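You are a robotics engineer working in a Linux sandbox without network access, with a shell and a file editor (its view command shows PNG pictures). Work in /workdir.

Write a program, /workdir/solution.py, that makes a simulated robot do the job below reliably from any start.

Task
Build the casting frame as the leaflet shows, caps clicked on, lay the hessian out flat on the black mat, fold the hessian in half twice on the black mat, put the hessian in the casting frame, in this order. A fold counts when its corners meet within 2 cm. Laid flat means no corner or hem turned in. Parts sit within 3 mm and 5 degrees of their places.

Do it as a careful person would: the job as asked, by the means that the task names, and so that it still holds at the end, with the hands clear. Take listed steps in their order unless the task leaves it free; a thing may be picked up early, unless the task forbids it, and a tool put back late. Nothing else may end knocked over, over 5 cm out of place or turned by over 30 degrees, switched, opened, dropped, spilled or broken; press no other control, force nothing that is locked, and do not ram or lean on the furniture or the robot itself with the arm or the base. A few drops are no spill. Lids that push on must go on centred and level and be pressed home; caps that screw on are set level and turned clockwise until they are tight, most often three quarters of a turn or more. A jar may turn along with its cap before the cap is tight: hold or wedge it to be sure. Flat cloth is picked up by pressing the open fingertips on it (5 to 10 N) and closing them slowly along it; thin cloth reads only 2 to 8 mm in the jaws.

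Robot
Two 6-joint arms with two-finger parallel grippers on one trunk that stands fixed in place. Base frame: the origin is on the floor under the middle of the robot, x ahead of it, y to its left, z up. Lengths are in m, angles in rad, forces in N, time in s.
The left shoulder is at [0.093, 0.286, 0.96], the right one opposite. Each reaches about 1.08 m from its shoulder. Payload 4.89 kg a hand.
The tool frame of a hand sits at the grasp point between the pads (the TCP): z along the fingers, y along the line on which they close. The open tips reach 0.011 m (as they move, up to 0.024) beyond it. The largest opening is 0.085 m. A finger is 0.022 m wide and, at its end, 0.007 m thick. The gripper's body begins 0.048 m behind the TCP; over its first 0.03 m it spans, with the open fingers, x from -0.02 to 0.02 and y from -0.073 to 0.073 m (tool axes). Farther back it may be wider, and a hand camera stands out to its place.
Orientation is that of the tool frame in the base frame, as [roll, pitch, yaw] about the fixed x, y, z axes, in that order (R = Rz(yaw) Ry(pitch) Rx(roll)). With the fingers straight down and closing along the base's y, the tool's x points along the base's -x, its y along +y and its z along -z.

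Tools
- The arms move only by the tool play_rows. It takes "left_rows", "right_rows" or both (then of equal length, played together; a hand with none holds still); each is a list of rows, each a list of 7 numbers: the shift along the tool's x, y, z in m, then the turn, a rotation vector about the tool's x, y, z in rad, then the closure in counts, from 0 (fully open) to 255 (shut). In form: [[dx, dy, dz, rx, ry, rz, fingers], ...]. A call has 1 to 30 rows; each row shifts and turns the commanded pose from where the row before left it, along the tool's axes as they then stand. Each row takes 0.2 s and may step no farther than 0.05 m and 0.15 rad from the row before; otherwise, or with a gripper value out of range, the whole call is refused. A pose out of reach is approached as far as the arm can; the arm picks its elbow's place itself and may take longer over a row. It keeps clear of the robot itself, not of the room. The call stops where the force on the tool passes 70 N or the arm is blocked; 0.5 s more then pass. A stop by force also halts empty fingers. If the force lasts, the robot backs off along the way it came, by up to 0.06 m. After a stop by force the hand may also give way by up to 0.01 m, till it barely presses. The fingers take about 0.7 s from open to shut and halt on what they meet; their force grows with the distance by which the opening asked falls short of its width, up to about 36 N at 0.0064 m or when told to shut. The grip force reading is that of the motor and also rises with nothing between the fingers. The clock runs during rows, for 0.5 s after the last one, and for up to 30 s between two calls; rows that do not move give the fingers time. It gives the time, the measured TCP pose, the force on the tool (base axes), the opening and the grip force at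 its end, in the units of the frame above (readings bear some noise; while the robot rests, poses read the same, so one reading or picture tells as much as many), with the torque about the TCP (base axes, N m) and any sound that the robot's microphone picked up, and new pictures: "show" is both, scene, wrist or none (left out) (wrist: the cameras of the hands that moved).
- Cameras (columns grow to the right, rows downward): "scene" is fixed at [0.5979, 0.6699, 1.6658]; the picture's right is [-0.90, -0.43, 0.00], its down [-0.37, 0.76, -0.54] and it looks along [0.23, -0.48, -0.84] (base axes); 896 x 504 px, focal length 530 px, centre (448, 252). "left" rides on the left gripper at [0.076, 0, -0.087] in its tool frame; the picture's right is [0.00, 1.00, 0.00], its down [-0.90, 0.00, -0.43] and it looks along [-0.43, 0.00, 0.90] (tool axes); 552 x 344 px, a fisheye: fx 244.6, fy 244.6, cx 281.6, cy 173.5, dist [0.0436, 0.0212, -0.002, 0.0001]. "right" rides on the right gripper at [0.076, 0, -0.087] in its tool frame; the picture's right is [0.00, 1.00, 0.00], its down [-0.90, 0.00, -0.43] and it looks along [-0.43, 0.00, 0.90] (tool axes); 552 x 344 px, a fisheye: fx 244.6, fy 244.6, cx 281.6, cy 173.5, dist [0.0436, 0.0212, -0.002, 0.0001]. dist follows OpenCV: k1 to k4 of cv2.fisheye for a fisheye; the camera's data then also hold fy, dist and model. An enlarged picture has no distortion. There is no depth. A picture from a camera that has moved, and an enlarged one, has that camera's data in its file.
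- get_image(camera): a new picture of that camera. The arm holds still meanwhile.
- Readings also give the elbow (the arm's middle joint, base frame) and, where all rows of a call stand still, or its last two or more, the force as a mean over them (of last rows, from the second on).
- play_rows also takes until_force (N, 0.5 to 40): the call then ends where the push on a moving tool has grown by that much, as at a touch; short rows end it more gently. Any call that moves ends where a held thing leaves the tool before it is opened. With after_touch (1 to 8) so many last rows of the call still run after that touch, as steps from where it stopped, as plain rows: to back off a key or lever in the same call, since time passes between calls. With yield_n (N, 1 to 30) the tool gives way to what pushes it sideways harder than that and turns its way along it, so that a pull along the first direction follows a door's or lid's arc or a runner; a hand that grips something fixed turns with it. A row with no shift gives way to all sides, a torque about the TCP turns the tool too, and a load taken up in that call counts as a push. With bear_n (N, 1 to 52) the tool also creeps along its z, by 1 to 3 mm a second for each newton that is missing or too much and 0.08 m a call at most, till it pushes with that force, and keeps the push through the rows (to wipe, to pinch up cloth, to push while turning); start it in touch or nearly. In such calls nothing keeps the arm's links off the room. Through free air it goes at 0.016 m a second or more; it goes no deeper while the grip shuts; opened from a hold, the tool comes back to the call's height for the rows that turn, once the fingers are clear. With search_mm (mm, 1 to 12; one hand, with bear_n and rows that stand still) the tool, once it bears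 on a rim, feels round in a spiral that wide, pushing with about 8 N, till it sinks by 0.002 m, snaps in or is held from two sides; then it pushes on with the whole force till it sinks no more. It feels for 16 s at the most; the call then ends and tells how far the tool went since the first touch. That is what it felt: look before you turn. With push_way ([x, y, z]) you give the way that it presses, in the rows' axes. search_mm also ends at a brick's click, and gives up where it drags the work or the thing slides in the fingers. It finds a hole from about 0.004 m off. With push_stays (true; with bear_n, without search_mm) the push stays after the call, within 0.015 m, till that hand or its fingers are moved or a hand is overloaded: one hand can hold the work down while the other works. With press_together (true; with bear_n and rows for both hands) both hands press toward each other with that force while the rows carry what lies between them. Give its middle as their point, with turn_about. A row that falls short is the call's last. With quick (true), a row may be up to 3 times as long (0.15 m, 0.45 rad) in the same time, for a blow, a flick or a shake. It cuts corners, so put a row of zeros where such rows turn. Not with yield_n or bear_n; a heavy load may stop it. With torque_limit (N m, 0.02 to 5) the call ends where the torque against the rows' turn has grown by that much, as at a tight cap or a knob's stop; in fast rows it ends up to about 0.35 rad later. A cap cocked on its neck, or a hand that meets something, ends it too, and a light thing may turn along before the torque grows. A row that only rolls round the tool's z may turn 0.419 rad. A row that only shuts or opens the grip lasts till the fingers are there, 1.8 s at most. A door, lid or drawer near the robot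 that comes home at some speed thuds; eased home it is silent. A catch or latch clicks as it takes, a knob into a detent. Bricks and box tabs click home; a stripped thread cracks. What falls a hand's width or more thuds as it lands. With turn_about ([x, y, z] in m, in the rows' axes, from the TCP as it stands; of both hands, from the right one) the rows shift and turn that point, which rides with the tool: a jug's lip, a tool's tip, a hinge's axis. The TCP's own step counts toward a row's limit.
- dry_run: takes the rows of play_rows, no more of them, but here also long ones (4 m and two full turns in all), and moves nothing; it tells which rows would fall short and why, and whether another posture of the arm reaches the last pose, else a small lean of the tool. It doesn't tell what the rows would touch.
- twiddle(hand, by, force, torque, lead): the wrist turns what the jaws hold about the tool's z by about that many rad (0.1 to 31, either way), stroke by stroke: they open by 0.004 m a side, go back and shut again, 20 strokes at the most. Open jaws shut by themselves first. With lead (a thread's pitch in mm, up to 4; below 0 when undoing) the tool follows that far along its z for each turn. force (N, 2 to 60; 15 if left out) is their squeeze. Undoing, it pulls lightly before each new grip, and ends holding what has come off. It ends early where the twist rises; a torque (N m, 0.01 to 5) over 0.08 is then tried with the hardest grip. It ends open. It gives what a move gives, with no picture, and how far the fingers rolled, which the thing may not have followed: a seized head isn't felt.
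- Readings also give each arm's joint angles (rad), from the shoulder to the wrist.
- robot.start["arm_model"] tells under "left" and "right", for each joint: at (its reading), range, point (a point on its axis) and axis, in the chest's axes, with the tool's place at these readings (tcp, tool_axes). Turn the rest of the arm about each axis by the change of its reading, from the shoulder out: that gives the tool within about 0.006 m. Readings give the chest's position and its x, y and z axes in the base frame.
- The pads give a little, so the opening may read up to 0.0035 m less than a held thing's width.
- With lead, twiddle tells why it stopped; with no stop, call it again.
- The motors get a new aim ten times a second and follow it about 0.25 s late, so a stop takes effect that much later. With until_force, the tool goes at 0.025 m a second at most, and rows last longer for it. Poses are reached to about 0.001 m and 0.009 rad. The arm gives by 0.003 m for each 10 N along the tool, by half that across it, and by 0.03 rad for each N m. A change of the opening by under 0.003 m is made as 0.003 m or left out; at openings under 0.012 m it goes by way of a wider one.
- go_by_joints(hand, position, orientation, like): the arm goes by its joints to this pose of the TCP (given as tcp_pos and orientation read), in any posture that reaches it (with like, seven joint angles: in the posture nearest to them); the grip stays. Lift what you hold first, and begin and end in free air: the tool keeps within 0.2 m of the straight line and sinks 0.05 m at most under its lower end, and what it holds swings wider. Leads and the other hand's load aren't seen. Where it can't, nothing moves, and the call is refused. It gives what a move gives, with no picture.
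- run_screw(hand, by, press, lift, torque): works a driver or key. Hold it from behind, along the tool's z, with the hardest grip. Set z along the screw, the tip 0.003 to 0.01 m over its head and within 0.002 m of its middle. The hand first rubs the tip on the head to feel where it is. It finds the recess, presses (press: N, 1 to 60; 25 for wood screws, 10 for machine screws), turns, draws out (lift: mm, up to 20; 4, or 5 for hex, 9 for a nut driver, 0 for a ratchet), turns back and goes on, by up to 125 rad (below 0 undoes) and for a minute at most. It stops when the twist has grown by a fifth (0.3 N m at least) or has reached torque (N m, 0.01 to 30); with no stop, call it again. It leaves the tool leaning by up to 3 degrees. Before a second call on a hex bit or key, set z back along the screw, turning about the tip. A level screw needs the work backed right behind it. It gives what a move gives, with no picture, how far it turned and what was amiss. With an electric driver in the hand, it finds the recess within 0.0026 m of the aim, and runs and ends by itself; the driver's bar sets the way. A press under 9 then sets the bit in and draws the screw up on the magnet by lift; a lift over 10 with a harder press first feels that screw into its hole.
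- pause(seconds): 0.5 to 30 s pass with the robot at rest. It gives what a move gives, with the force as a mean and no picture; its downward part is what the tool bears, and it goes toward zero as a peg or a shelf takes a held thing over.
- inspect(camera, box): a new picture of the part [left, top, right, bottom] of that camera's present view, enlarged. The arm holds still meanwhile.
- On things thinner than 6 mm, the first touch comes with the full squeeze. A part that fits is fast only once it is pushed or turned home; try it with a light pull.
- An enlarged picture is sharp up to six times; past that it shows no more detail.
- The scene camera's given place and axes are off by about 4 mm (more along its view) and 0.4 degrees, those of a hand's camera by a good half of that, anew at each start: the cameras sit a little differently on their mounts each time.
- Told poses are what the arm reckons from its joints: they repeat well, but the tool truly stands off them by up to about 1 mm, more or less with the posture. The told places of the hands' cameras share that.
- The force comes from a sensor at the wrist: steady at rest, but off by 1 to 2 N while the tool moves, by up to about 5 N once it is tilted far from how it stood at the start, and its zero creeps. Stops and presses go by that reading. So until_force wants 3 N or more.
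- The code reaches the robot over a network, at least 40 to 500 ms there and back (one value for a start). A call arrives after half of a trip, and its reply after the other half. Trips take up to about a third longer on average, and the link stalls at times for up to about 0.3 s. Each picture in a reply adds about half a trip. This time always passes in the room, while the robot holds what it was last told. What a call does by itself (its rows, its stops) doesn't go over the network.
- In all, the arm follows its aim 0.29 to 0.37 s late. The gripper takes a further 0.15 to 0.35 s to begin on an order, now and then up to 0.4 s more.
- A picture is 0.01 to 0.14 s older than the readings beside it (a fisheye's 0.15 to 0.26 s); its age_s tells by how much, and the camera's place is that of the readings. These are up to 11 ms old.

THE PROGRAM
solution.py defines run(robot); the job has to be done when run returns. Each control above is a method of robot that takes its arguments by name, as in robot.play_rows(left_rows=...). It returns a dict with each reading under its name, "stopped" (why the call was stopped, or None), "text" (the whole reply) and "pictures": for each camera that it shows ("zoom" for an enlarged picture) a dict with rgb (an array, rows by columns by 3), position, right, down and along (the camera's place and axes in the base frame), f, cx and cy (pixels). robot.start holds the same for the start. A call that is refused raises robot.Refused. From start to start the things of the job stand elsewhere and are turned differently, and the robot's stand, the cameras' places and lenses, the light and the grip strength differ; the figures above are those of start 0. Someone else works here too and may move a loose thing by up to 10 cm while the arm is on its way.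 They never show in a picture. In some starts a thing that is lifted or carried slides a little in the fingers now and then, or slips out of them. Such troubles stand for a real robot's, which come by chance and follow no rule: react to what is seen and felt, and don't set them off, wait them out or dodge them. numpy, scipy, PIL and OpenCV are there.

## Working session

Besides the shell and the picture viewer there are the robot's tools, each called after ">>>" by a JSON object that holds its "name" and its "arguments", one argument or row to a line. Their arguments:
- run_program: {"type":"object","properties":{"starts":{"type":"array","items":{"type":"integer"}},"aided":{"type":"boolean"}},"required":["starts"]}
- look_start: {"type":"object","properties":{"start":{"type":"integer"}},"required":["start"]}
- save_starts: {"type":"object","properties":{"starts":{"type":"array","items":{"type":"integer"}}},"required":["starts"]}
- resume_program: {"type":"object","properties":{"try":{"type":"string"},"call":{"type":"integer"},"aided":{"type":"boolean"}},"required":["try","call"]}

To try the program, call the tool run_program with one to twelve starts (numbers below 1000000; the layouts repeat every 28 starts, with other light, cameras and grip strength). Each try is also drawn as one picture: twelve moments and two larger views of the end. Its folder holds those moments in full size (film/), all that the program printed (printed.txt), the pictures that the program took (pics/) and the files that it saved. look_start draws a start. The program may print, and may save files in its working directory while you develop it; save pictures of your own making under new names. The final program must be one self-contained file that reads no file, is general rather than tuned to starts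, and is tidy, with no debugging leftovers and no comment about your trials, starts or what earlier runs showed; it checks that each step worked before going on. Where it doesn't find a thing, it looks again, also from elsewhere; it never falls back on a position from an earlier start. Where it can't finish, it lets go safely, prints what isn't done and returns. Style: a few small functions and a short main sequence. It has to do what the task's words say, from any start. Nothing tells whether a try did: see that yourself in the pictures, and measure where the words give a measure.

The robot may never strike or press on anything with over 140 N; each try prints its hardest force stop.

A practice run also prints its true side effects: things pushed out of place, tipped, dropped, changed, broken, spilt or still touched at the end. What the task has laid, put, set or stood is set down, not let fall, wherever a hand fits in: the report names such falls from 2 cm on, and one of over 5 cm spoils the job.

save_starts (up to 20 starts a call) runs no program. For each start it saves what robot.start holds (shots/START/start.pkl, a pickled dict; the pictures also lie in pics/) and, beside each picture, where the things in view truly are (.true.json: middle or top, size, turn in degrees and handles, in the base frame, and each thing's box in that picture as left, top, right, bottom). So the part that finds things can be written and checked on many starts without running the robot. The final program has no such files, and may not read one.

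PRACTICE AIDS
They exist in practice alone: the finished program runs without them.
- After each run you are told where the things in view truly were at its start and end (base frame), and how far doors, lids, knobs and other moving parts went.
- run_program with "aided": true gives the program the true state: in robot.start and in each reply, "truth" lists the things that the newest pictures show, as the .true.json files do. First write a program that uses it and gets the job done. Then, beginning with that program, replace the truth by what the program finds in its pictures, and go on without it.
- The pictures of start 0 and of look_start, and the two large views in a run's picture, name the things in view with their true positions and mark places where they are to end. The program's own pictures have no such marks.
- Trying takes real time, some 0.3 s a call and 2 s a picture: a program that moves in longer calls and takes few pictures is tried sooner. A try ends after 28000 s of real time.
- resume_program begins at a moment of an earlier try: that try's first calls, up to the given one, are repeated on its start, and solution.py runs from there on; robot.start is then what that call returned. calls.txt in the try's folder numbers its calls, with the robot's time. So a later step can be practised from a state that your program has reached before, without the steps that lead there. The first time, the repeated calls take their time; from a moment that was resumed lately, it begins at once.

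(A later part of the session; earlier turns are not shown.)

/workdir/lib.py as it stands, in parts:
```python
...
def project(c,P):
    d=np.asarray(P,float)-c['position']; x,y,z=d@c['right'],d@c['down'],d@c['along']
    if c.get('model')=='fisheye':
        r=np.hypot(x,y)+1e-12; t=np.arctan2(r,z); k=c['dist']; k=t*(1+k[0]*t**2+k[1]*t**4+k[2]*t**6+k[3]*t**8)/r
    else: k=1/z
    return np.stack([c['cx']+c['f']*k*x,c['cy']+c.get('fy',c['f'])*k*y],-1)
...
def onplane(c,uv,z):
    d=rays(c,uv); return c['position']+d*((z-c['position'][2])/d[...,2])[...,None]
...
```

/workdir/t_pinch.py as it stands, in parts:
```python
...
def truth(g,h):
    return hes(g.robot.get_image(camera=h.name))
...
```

View /workdir/v/b.jpg

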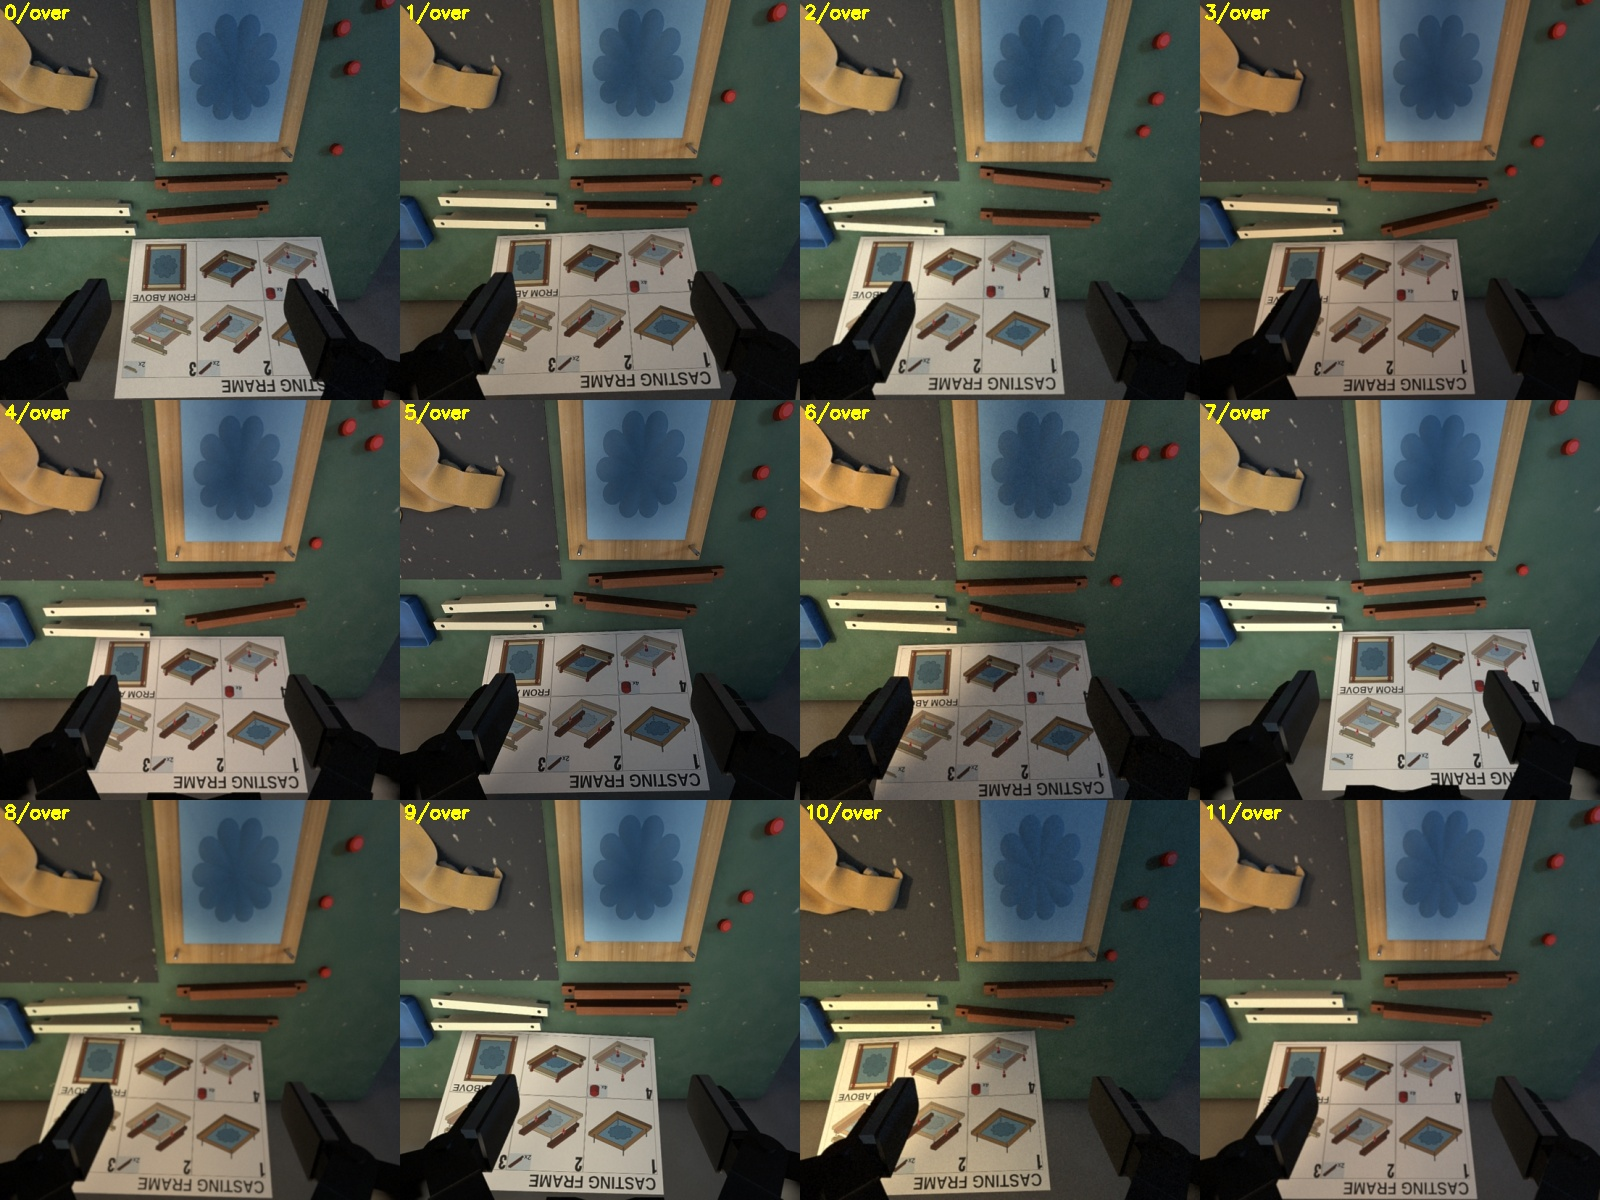

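View /workdir/v/a.jpg

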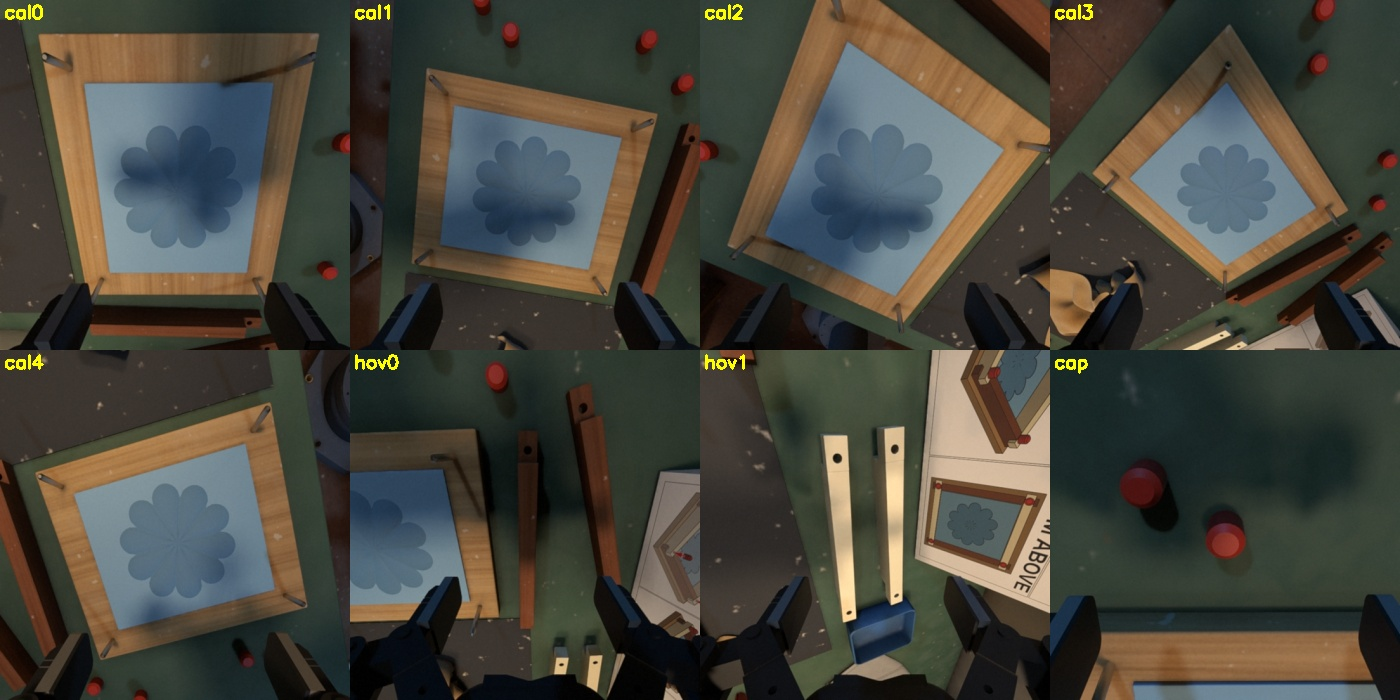

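```bash
cd /workdir && cat > /tmp/a.py <<'EOF'
import pickle,numpy as np,sys,glob
sys.path.insert(0,'/workdir')
from lib import *
import cv2
rng=np.random.default_rng(0)
def samp(c,P):
    uv=np.round(project(c,P)).astype(int); ok=(uv>=0).all(1)&(uv<551).all(1); im=cv2.GaussianBlur(c['rgb'],(0,0),0.8)
    return im[uv[ok,1],uv[ok,0]].astype(float)
def rect(x0,x1,y0,y1,z,n=400): return np.c_[rng.uniform(x0,x1,n),rng.uniform(y0,y1,n),np.full(n,z)]
out={}
for r in sorted(glob.glob('runs/020*'),key=lambda p:int(p.split('start')[1])):
    c=pickle.load(open(r+'/over.pkl','rb')); T=pickle.load(open(r+'/truth.pk','rb')); S={}
    S['mat']=samp(c,rect(0.9,0.93,-0.05,0.15,0.742)); S['table']=samp(c,rect(0.8,1.05,0.53,0.58,0.74)); S['inlay']=samp(c,rect(0.72,0.85,0.24,0.37,0.761))
    S['wood']=samp(c,rect(0.875,0.895,0.24,0.37,0.758)); S['hess']=samp(c,rect(0.74,0.8,-0.08,-0.04,0.76))
    for t in T:
        if 'fence' in t['name']:
            a=np.radians(t['yaw']); u=np.array([np.cos(a),np.sin(a),0]); v=np.array([-u[1],u[0],0]); s=rng.uniform(-.06,.06,(100,1))
            S.setdefault(t['name'][:5]+'top',[]).extend(samp(c,t['centre']+s*u+[0,0,0.018]))
            if t['centre'][0]<(0.96 if 'long' in t['name'] else 0.995): S.setdefault(t['name'][:5]+'side',[]).extend(samp(c,t['centre']+s*u-0.009*v))
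        if 'cap' in t['name']: S.setdefault('cap',[]).extend(samp(c,t['centre']+rng.uniform(-.004,.004,(50,3))))
    for k,v in S.items():
        v=np.array(v)+2; out.setdefault(k,[]).append(np.median(np.c_[np.log(v[:,0]/v[:,1]),np.log(v[:,2]/v[:,1]),v[:,1]],0))
np.set_printoptions(precision=2,suppress=True,linewidth=200)
for k,v in out.items():
    v=np.array(v); print(k); print('  r',v[:,0]); print('  b',v[:,1]); print('  G',v[:,2].astype(int))
EOF
python3 /tmp/a.py
```

```text
mat
  r [0.02 0.05 0.03 0.12 0.07 0.03 0.11 0.01 0.1  0.03 0.1  0.1 ]
  b [-0.03 -0.08 -0.06 -0.11 -0.06 -0.02 -0.16 -0.03 -0.16 -0.06 -0.2  -0.12]
  G [64 62 73 56 68 60 72 74 61 70 67 65]
table
  r [-0.32 -0.27 -0.3  -0.23 -0.23 -0.32 -0.29 -0.3  -0.24 -0.29 -0.41 -0.29]
  b [-0.06 -0.13 -0.12 -0.12 -0.13 -0.08 -0.1  -0.09 -0.17 -0.13 -0.02 -0.06]
  G [66 69 72 60 72 59 59 79 64 74 50 66]
inlay
  r [-0.47 -0.39 -0.43 -0.34 -0.38 -0.42 -0.39 -0.44 -0.38 -0.42 -0.47 -0.41]
  b [0.32 0.24 0.27 0.26 0.27 0.28 0.25 0.31 0.23 0.27 0.31 0.3 ]
  G [78 86 85 72 80 74 75 88 74 85 67 80]
wood
  r [0.22 0.25 0.22 0.32 0.27 0.23 0.28 0.21 0.29 0.22 0.24 0.28]
  b [-0.36 -0.43 -0.4  -0.45 -0.42 -0.36 -0.42 -0.38 -0.49 -0.41 -0.39 -0.4 ]
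  G [111 122 126 107 127  99  99 138 110 131  85 108]
hess
  r [0.31 0.33 0.28 0.39 0.34 0.29 0.34 0.28 0.37 0.3  0.37 0.37]
  b [-0.56 -0.6  -0.56 -0.66 -0.57 -0.5  -0.7  -0.54 -0.7  -0.58 -0.74 -0.61]
  G [102 100 131 102 111 104 137 126 102 113 119 113]
long top
  r [0.48 0.49 0.49 0.58 0.55 0.47 0.53 0.48 0.58 0.5  0.51 0.53]
  b [-0.38 -0.41 -0.41 -0.47 -0.43 -0.34 -0.43 -0.38 -0.52 -0.42 -0.46 -0.4 ]
  G [69 70 73 59 75 57 53 84 65 79 50 64]
long side
  r [0.5  0.63 0.41 0.59 0.56 0.69 0.61 0.51 0.55 0.48 0.59 0.61]
  b [-0.44 -0.69 -0.34 -0.56 -0.58 -0.63 -0.58 -0.53 -0.63 -0.55 -0.51 -0.49]
  G [14 21 16 15 17 15 14 21 16 19 15 22]
shorttop
  r [0.04 0.07 0.02 0.14 0.06 0.06 0.04 0.   0.05 0.03 0.03 0.07]
  b [-0.18 -0.22 -0.16 -0.28 -0.19 -0.18 -0.26 -0.15 -0.26 -0.19 -0.32 -0.24]
  G [235 220 250 202 240 212 246 257 218 246 249 234]
shortside
  r [0.05 0.1  0.08 0.13 0.11 0.09 0.14 0.05 0.12 0.04 0.16 0.15]
  b [-0.22 -0.25 -0.29 -0.25 -0.27 -0.26 -0.34 -0.21 -0.35 -0.22 -0.39 -0.28]
  G [ 94  93  99  81  97  96 104 104  84  96 107 104]
cap
  r [0.9  1.12 1.05 1.16 1.02 1.15 1.01 0.94 1.18 1.11 0.91 1.2 ]
  b [ 0.11 -0.22 -0.04 -0.09  0.02 -0.22 -0.02  0.09 -0.22 -0.12  0.09 -0.22]
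  G [51 43 52 45 57 34 51 62 38 47 37 33]
```

```bash
cd /workdir && cat > /tmp/cal.py <<'EOF'
import pickle,numpy as np,sys,glob,cv2
sys.path.insert(0,'/workdir')
from lib import *
from scipy.optimize import least_squares
from scipy.spatial.transform import Rotation
def chroma(rgb):
    v=np.log(cv2.GaussianBlur(rgb.astype(np.float32),(0,0),0.8)+2); return v[...,0]-v[...,1],v[...,2]-v[...,1],v[...,0]
def corrected(c,e):
    A=np.array([c['right'],c['down'],c['along']]).T; B=A@Rotation.from_rotvec(e[3:]).as_matrix()
    return {**c,'position':c['position']+A@e[:3],'right':B[:,0],'down':B[:,1],'along':B[:,2]}
def outline(c,C):
    v=cv2.GaussianBlur(c['rgb'].astype(np.float32),(0,0),0.8)
    n,lab=cv2.connectedComponents(np.uint8(v[...,2]>v[...,0])); u=np.int32(project(c,C))
    k=max(cv2.findContours(np.uint8(lab==lab[u[1],u[0]]),cv2.RETR_EXTERNAL,cv2.CHAIN_APPROX_NONE)[0],key=len)
    return k[::6,0].astype(float)
np.set_printoptions(precision=2,suppress=True,linewidth=200)
for r in sorted(glob.glob('runs/020*'),key=lambda p:int(p.split('start')[1])):
    cs=[pickle.load(open(r+f'/cal{i}.pkl','rb')) for i in range(5)]; os_=[outline(c,[0.77,0.305,0.761]) for c in cs]
    for free in (1,0):
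      def res(p):
        out=[]
        for c,o in zip(cs,os_):
            q=(onplane(corrected(c,p[:6]),o,p[8])[:,:2]-p[6:8])@np.array([[np.cos(p[9]),-np.sin(p[9])],[np.sin(p[9]),np.cos(p[9])]])
            out.append((np.abs(q)-(p[10:12] if free else (0.0972,0.0822))).max(1))
        return np.r_[np.concatenate(out),p[:3]*0.1,p[3:6]*0.06]*1000
      s=least_squares(res,[0,0,0,0,0,0,0.772,0.303,0.76,0,0.097,0.082],loss='soft_l1',f_scale=0.5,x_scale=1e-3); p=s.x
      print(r[-7:],p[:3]*1e3,np.degrees(p[3:6]),(p[6:9]-[0.77,0.305,0.761])*1e3,round(np.degrees(p[9]),2),p[10:]*1e3,np.round(np.median(np.abs(s.fun)),2))
EOF
python3 /tmp/cal.py
```

```text
_start0 [-1.18 -0.34  3.35] [-0.01  0.82 -0.81] [ 0.99  0.01 -2.52] 0.95 [96.84 81.95] 0.27
_start0 [-1.15 -0.27  2.39] [-0.03  0.8  -0.75] [ 1.    0.01 -2.52] 0.89 [97. 82.] 0.27
_start1 [-3.26  1.2   7.53] [-0.07  0.5   0.2 ] [-1.43  1.13 -2.08] 0.15 [95.29 80.59] 0.19
_start1 [-3.39  2.1   2.31] [-0.09  0.51  0.19] [-1.43  1.14 -2.31] 0.16 [97. 82.] 0.25
_start2 [-0.25 -1.87  2.26] [ 0.09 -0.03  0.17] [-0.4  -1.59 -2.5 ] -0.15 [96.21 81.42] 0.21
_start2 [-0.21 -1.52 -0.46] [ 0.06 -0.03  0.17] [-0.4  -1.6  -2.57] -0.16 [97. 82.] 0.23
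_start3 [-1.82 -3.75 -0.47] [-0.45  0.14  0.68] [-0.68 -0.99 -2.88] -0.49 [95.5  80.63] 0.27
_start3 [-2.05 -2.71 -5.45] [-0.42  0.19  0.6 ] [-0.71 -1.   -3.09] -0.4 [97. 82.] 0.31
_start4 [-1.1  -0.52 -0.43] [-0.12  0.1   0.47] [ 0.51 -0.05 -1.64] -0.25 [95.39 80.67] 0.21
_start4 [-1.22  0.31 -5.5 ] [-0.14  0.13  0.39] [ 0.51 -0.06 -1.87] -0.16 [97. 82.] 0.24
_start5 [-0.83  1.06  3.89] [-0.13 -0.31  0.19] [-0.84 -0.22 -1.47] -0.17 [96.21 81.35] 0.17
_start5 [-0.9   1.58  1.17] [-0.13 -0.29  0.15] [-0.82 -0.23 -1.6 ] -0.13 [97. 82.] 0.18
_start6 [-0.95  1.39  5.94] [ 0.33  0.62 -0.87] [ 1.57 -0.31 -1.5 ] 0.87 [95.62 80.86] 0.24
_start6 [-1.05  2.19  1.51] [ 0.32  0.67 -1.01] [ 1.59 -0.32 -1.58] 1.01 [97. 82.] 0.23
_start7 [-1.45  3.47 -0.38] [ 0.3   0.68 -1.18] [-0.95 -0.07 -2.32] 1.21 [96.22 81.47] 0.26
_start7 [-1.42  3.78 -3.03] [ 0.26  0.66 -1.14] [-0.95 -0.08 -2.39] 1.17 [97. 82.] 0.26
_start8 [ 0.71 -4.02  2.22] [-0.12  0.19  0.02] [ 0.2   1.56 -2.03] 0.16 [95.17 80.46] 0.23
_start8 [ 0.66 -3.12 -3.29] [-0.12  0.22 -0.08] [ 0.2   1.55 -2.46] 0.26 [97. 82.] 0.25
_start9 [-1.84  2.25  3.27] [ 0.36  0.23 -0.9 ] [ 0.07  1.32 -2.75] 0.76 [95.58 80.92] 0.36
_start9 [-2.07  2.67 -1.2 ] [ 0.28  0.28 -0.9 ] [ 0.08  1.32 -2.87] 0.78 [97. 82.] 0.37
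start10 [-2.52  0.22  0.42] [0.03 0.44 0.08] [-1.06  1.77 -2.12] 0.19 [97.01 82.03] 0.27
start10 [-2.54  0.36 -0.14] [0.03 0.45 0.08] [-1.06  1.77 -2.13] 0.19 [97. 82.] 0.27
start11 [-1.71  0.75  5.57] [ 0.08 -0.08 -0.12] [-0.95  0.04 -2.41] 0.36 [96.15 81.34] 0.26
start11 [-1.77  1.18  2.69] [ 0.06 -0.07 -0.13] [-0.95  0.03 -2.47] 0.37 [97. 82.] 0.27
```

```bash
cd /workdir && sed -i 's/for free in (1,0):/for free in (0,):/; s/p\[:3\]\*0.1,p\[3:6\]\*0.06\]\*1000/p[:3]*1.0,p[3:6]*0.6]*1000/; s/loss=.soft_l1.,f_scale=0.5/loss="soft_l1",f_scale=2/; s/(0.0972,0.0822)/(0.096,0.081)/' /tmp/cal.py && python3 /tmp/cal.py
```

```text
_start0 [-0.14 -0.82  5.74] [-0.03  0.46 -0.01] [ 0.97 -0.   -2.19] 0.06 [97. 82.] 0.3
_start1 [-2.29  1.35  5.66] [-0.11  0.34  0.06] [-1.47  1.12 -1.99] 0.23 [97. 82.] 0.22
_start2 [-0.16 -2.2   2.88] [ 0.04 -0.01  0.02] [-0.41 -1.57 -2.15] -0.01 [97. 82.] 0.22
_start3 [-1.29 -2.58 -1.5 ] [-0.27  0.16  0.07] [-0.74 -1.   -3.11] 0.1 [97. 82.] 0.32
_start4 [-0.7  -0.21 -1.66] [-0.1   0.1   0.06] [ 0.47 -0.06 -1.84] 0.14 [97. 82.] 0.23
_start5 [-1.18  0.95  4.5 ] [-0.14 -0.2  -0.01] [-0.85 -0.19 -1.19] 0.06 [97. 82.] 0.21
_start6 [-0.07  0.58  4.62] [ 0.13  0.27 -0.  ] [ 1.58 -0.3  -1.09] -0.07 [97. 82.] 0.26
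_start7 [-0.39  2.15  0.33] [ 0.09  0.24 -0.01] [-0.93 -0.08 -2.09] -0.03 [97. 82.] 0.3
_start8 [ 0.97 -3.38  0.08] [-0.07  0.14  0.03] [ 0.16  1.58 -1.99] 0.14 [97. 82.] 0.24
_start9 [-1.44  1.08  1.99] [ 0.1  -0.02 -0.04] [ 0.13  1.34 -2.41] -0.13 [97. 82.] 0.37
start10 [-1.56 -0.5   3.24] [-0.02  0.27  0.05] [-1.08  1.76 -1.8 ] 0.16 [97. 82.] 0.28
start11 [-1.68  0.28  5.86] [-0.   -0.11 -0.02] [-0.95  0.06 -2.  ] 0.25 [97. 82.] 0.27
```

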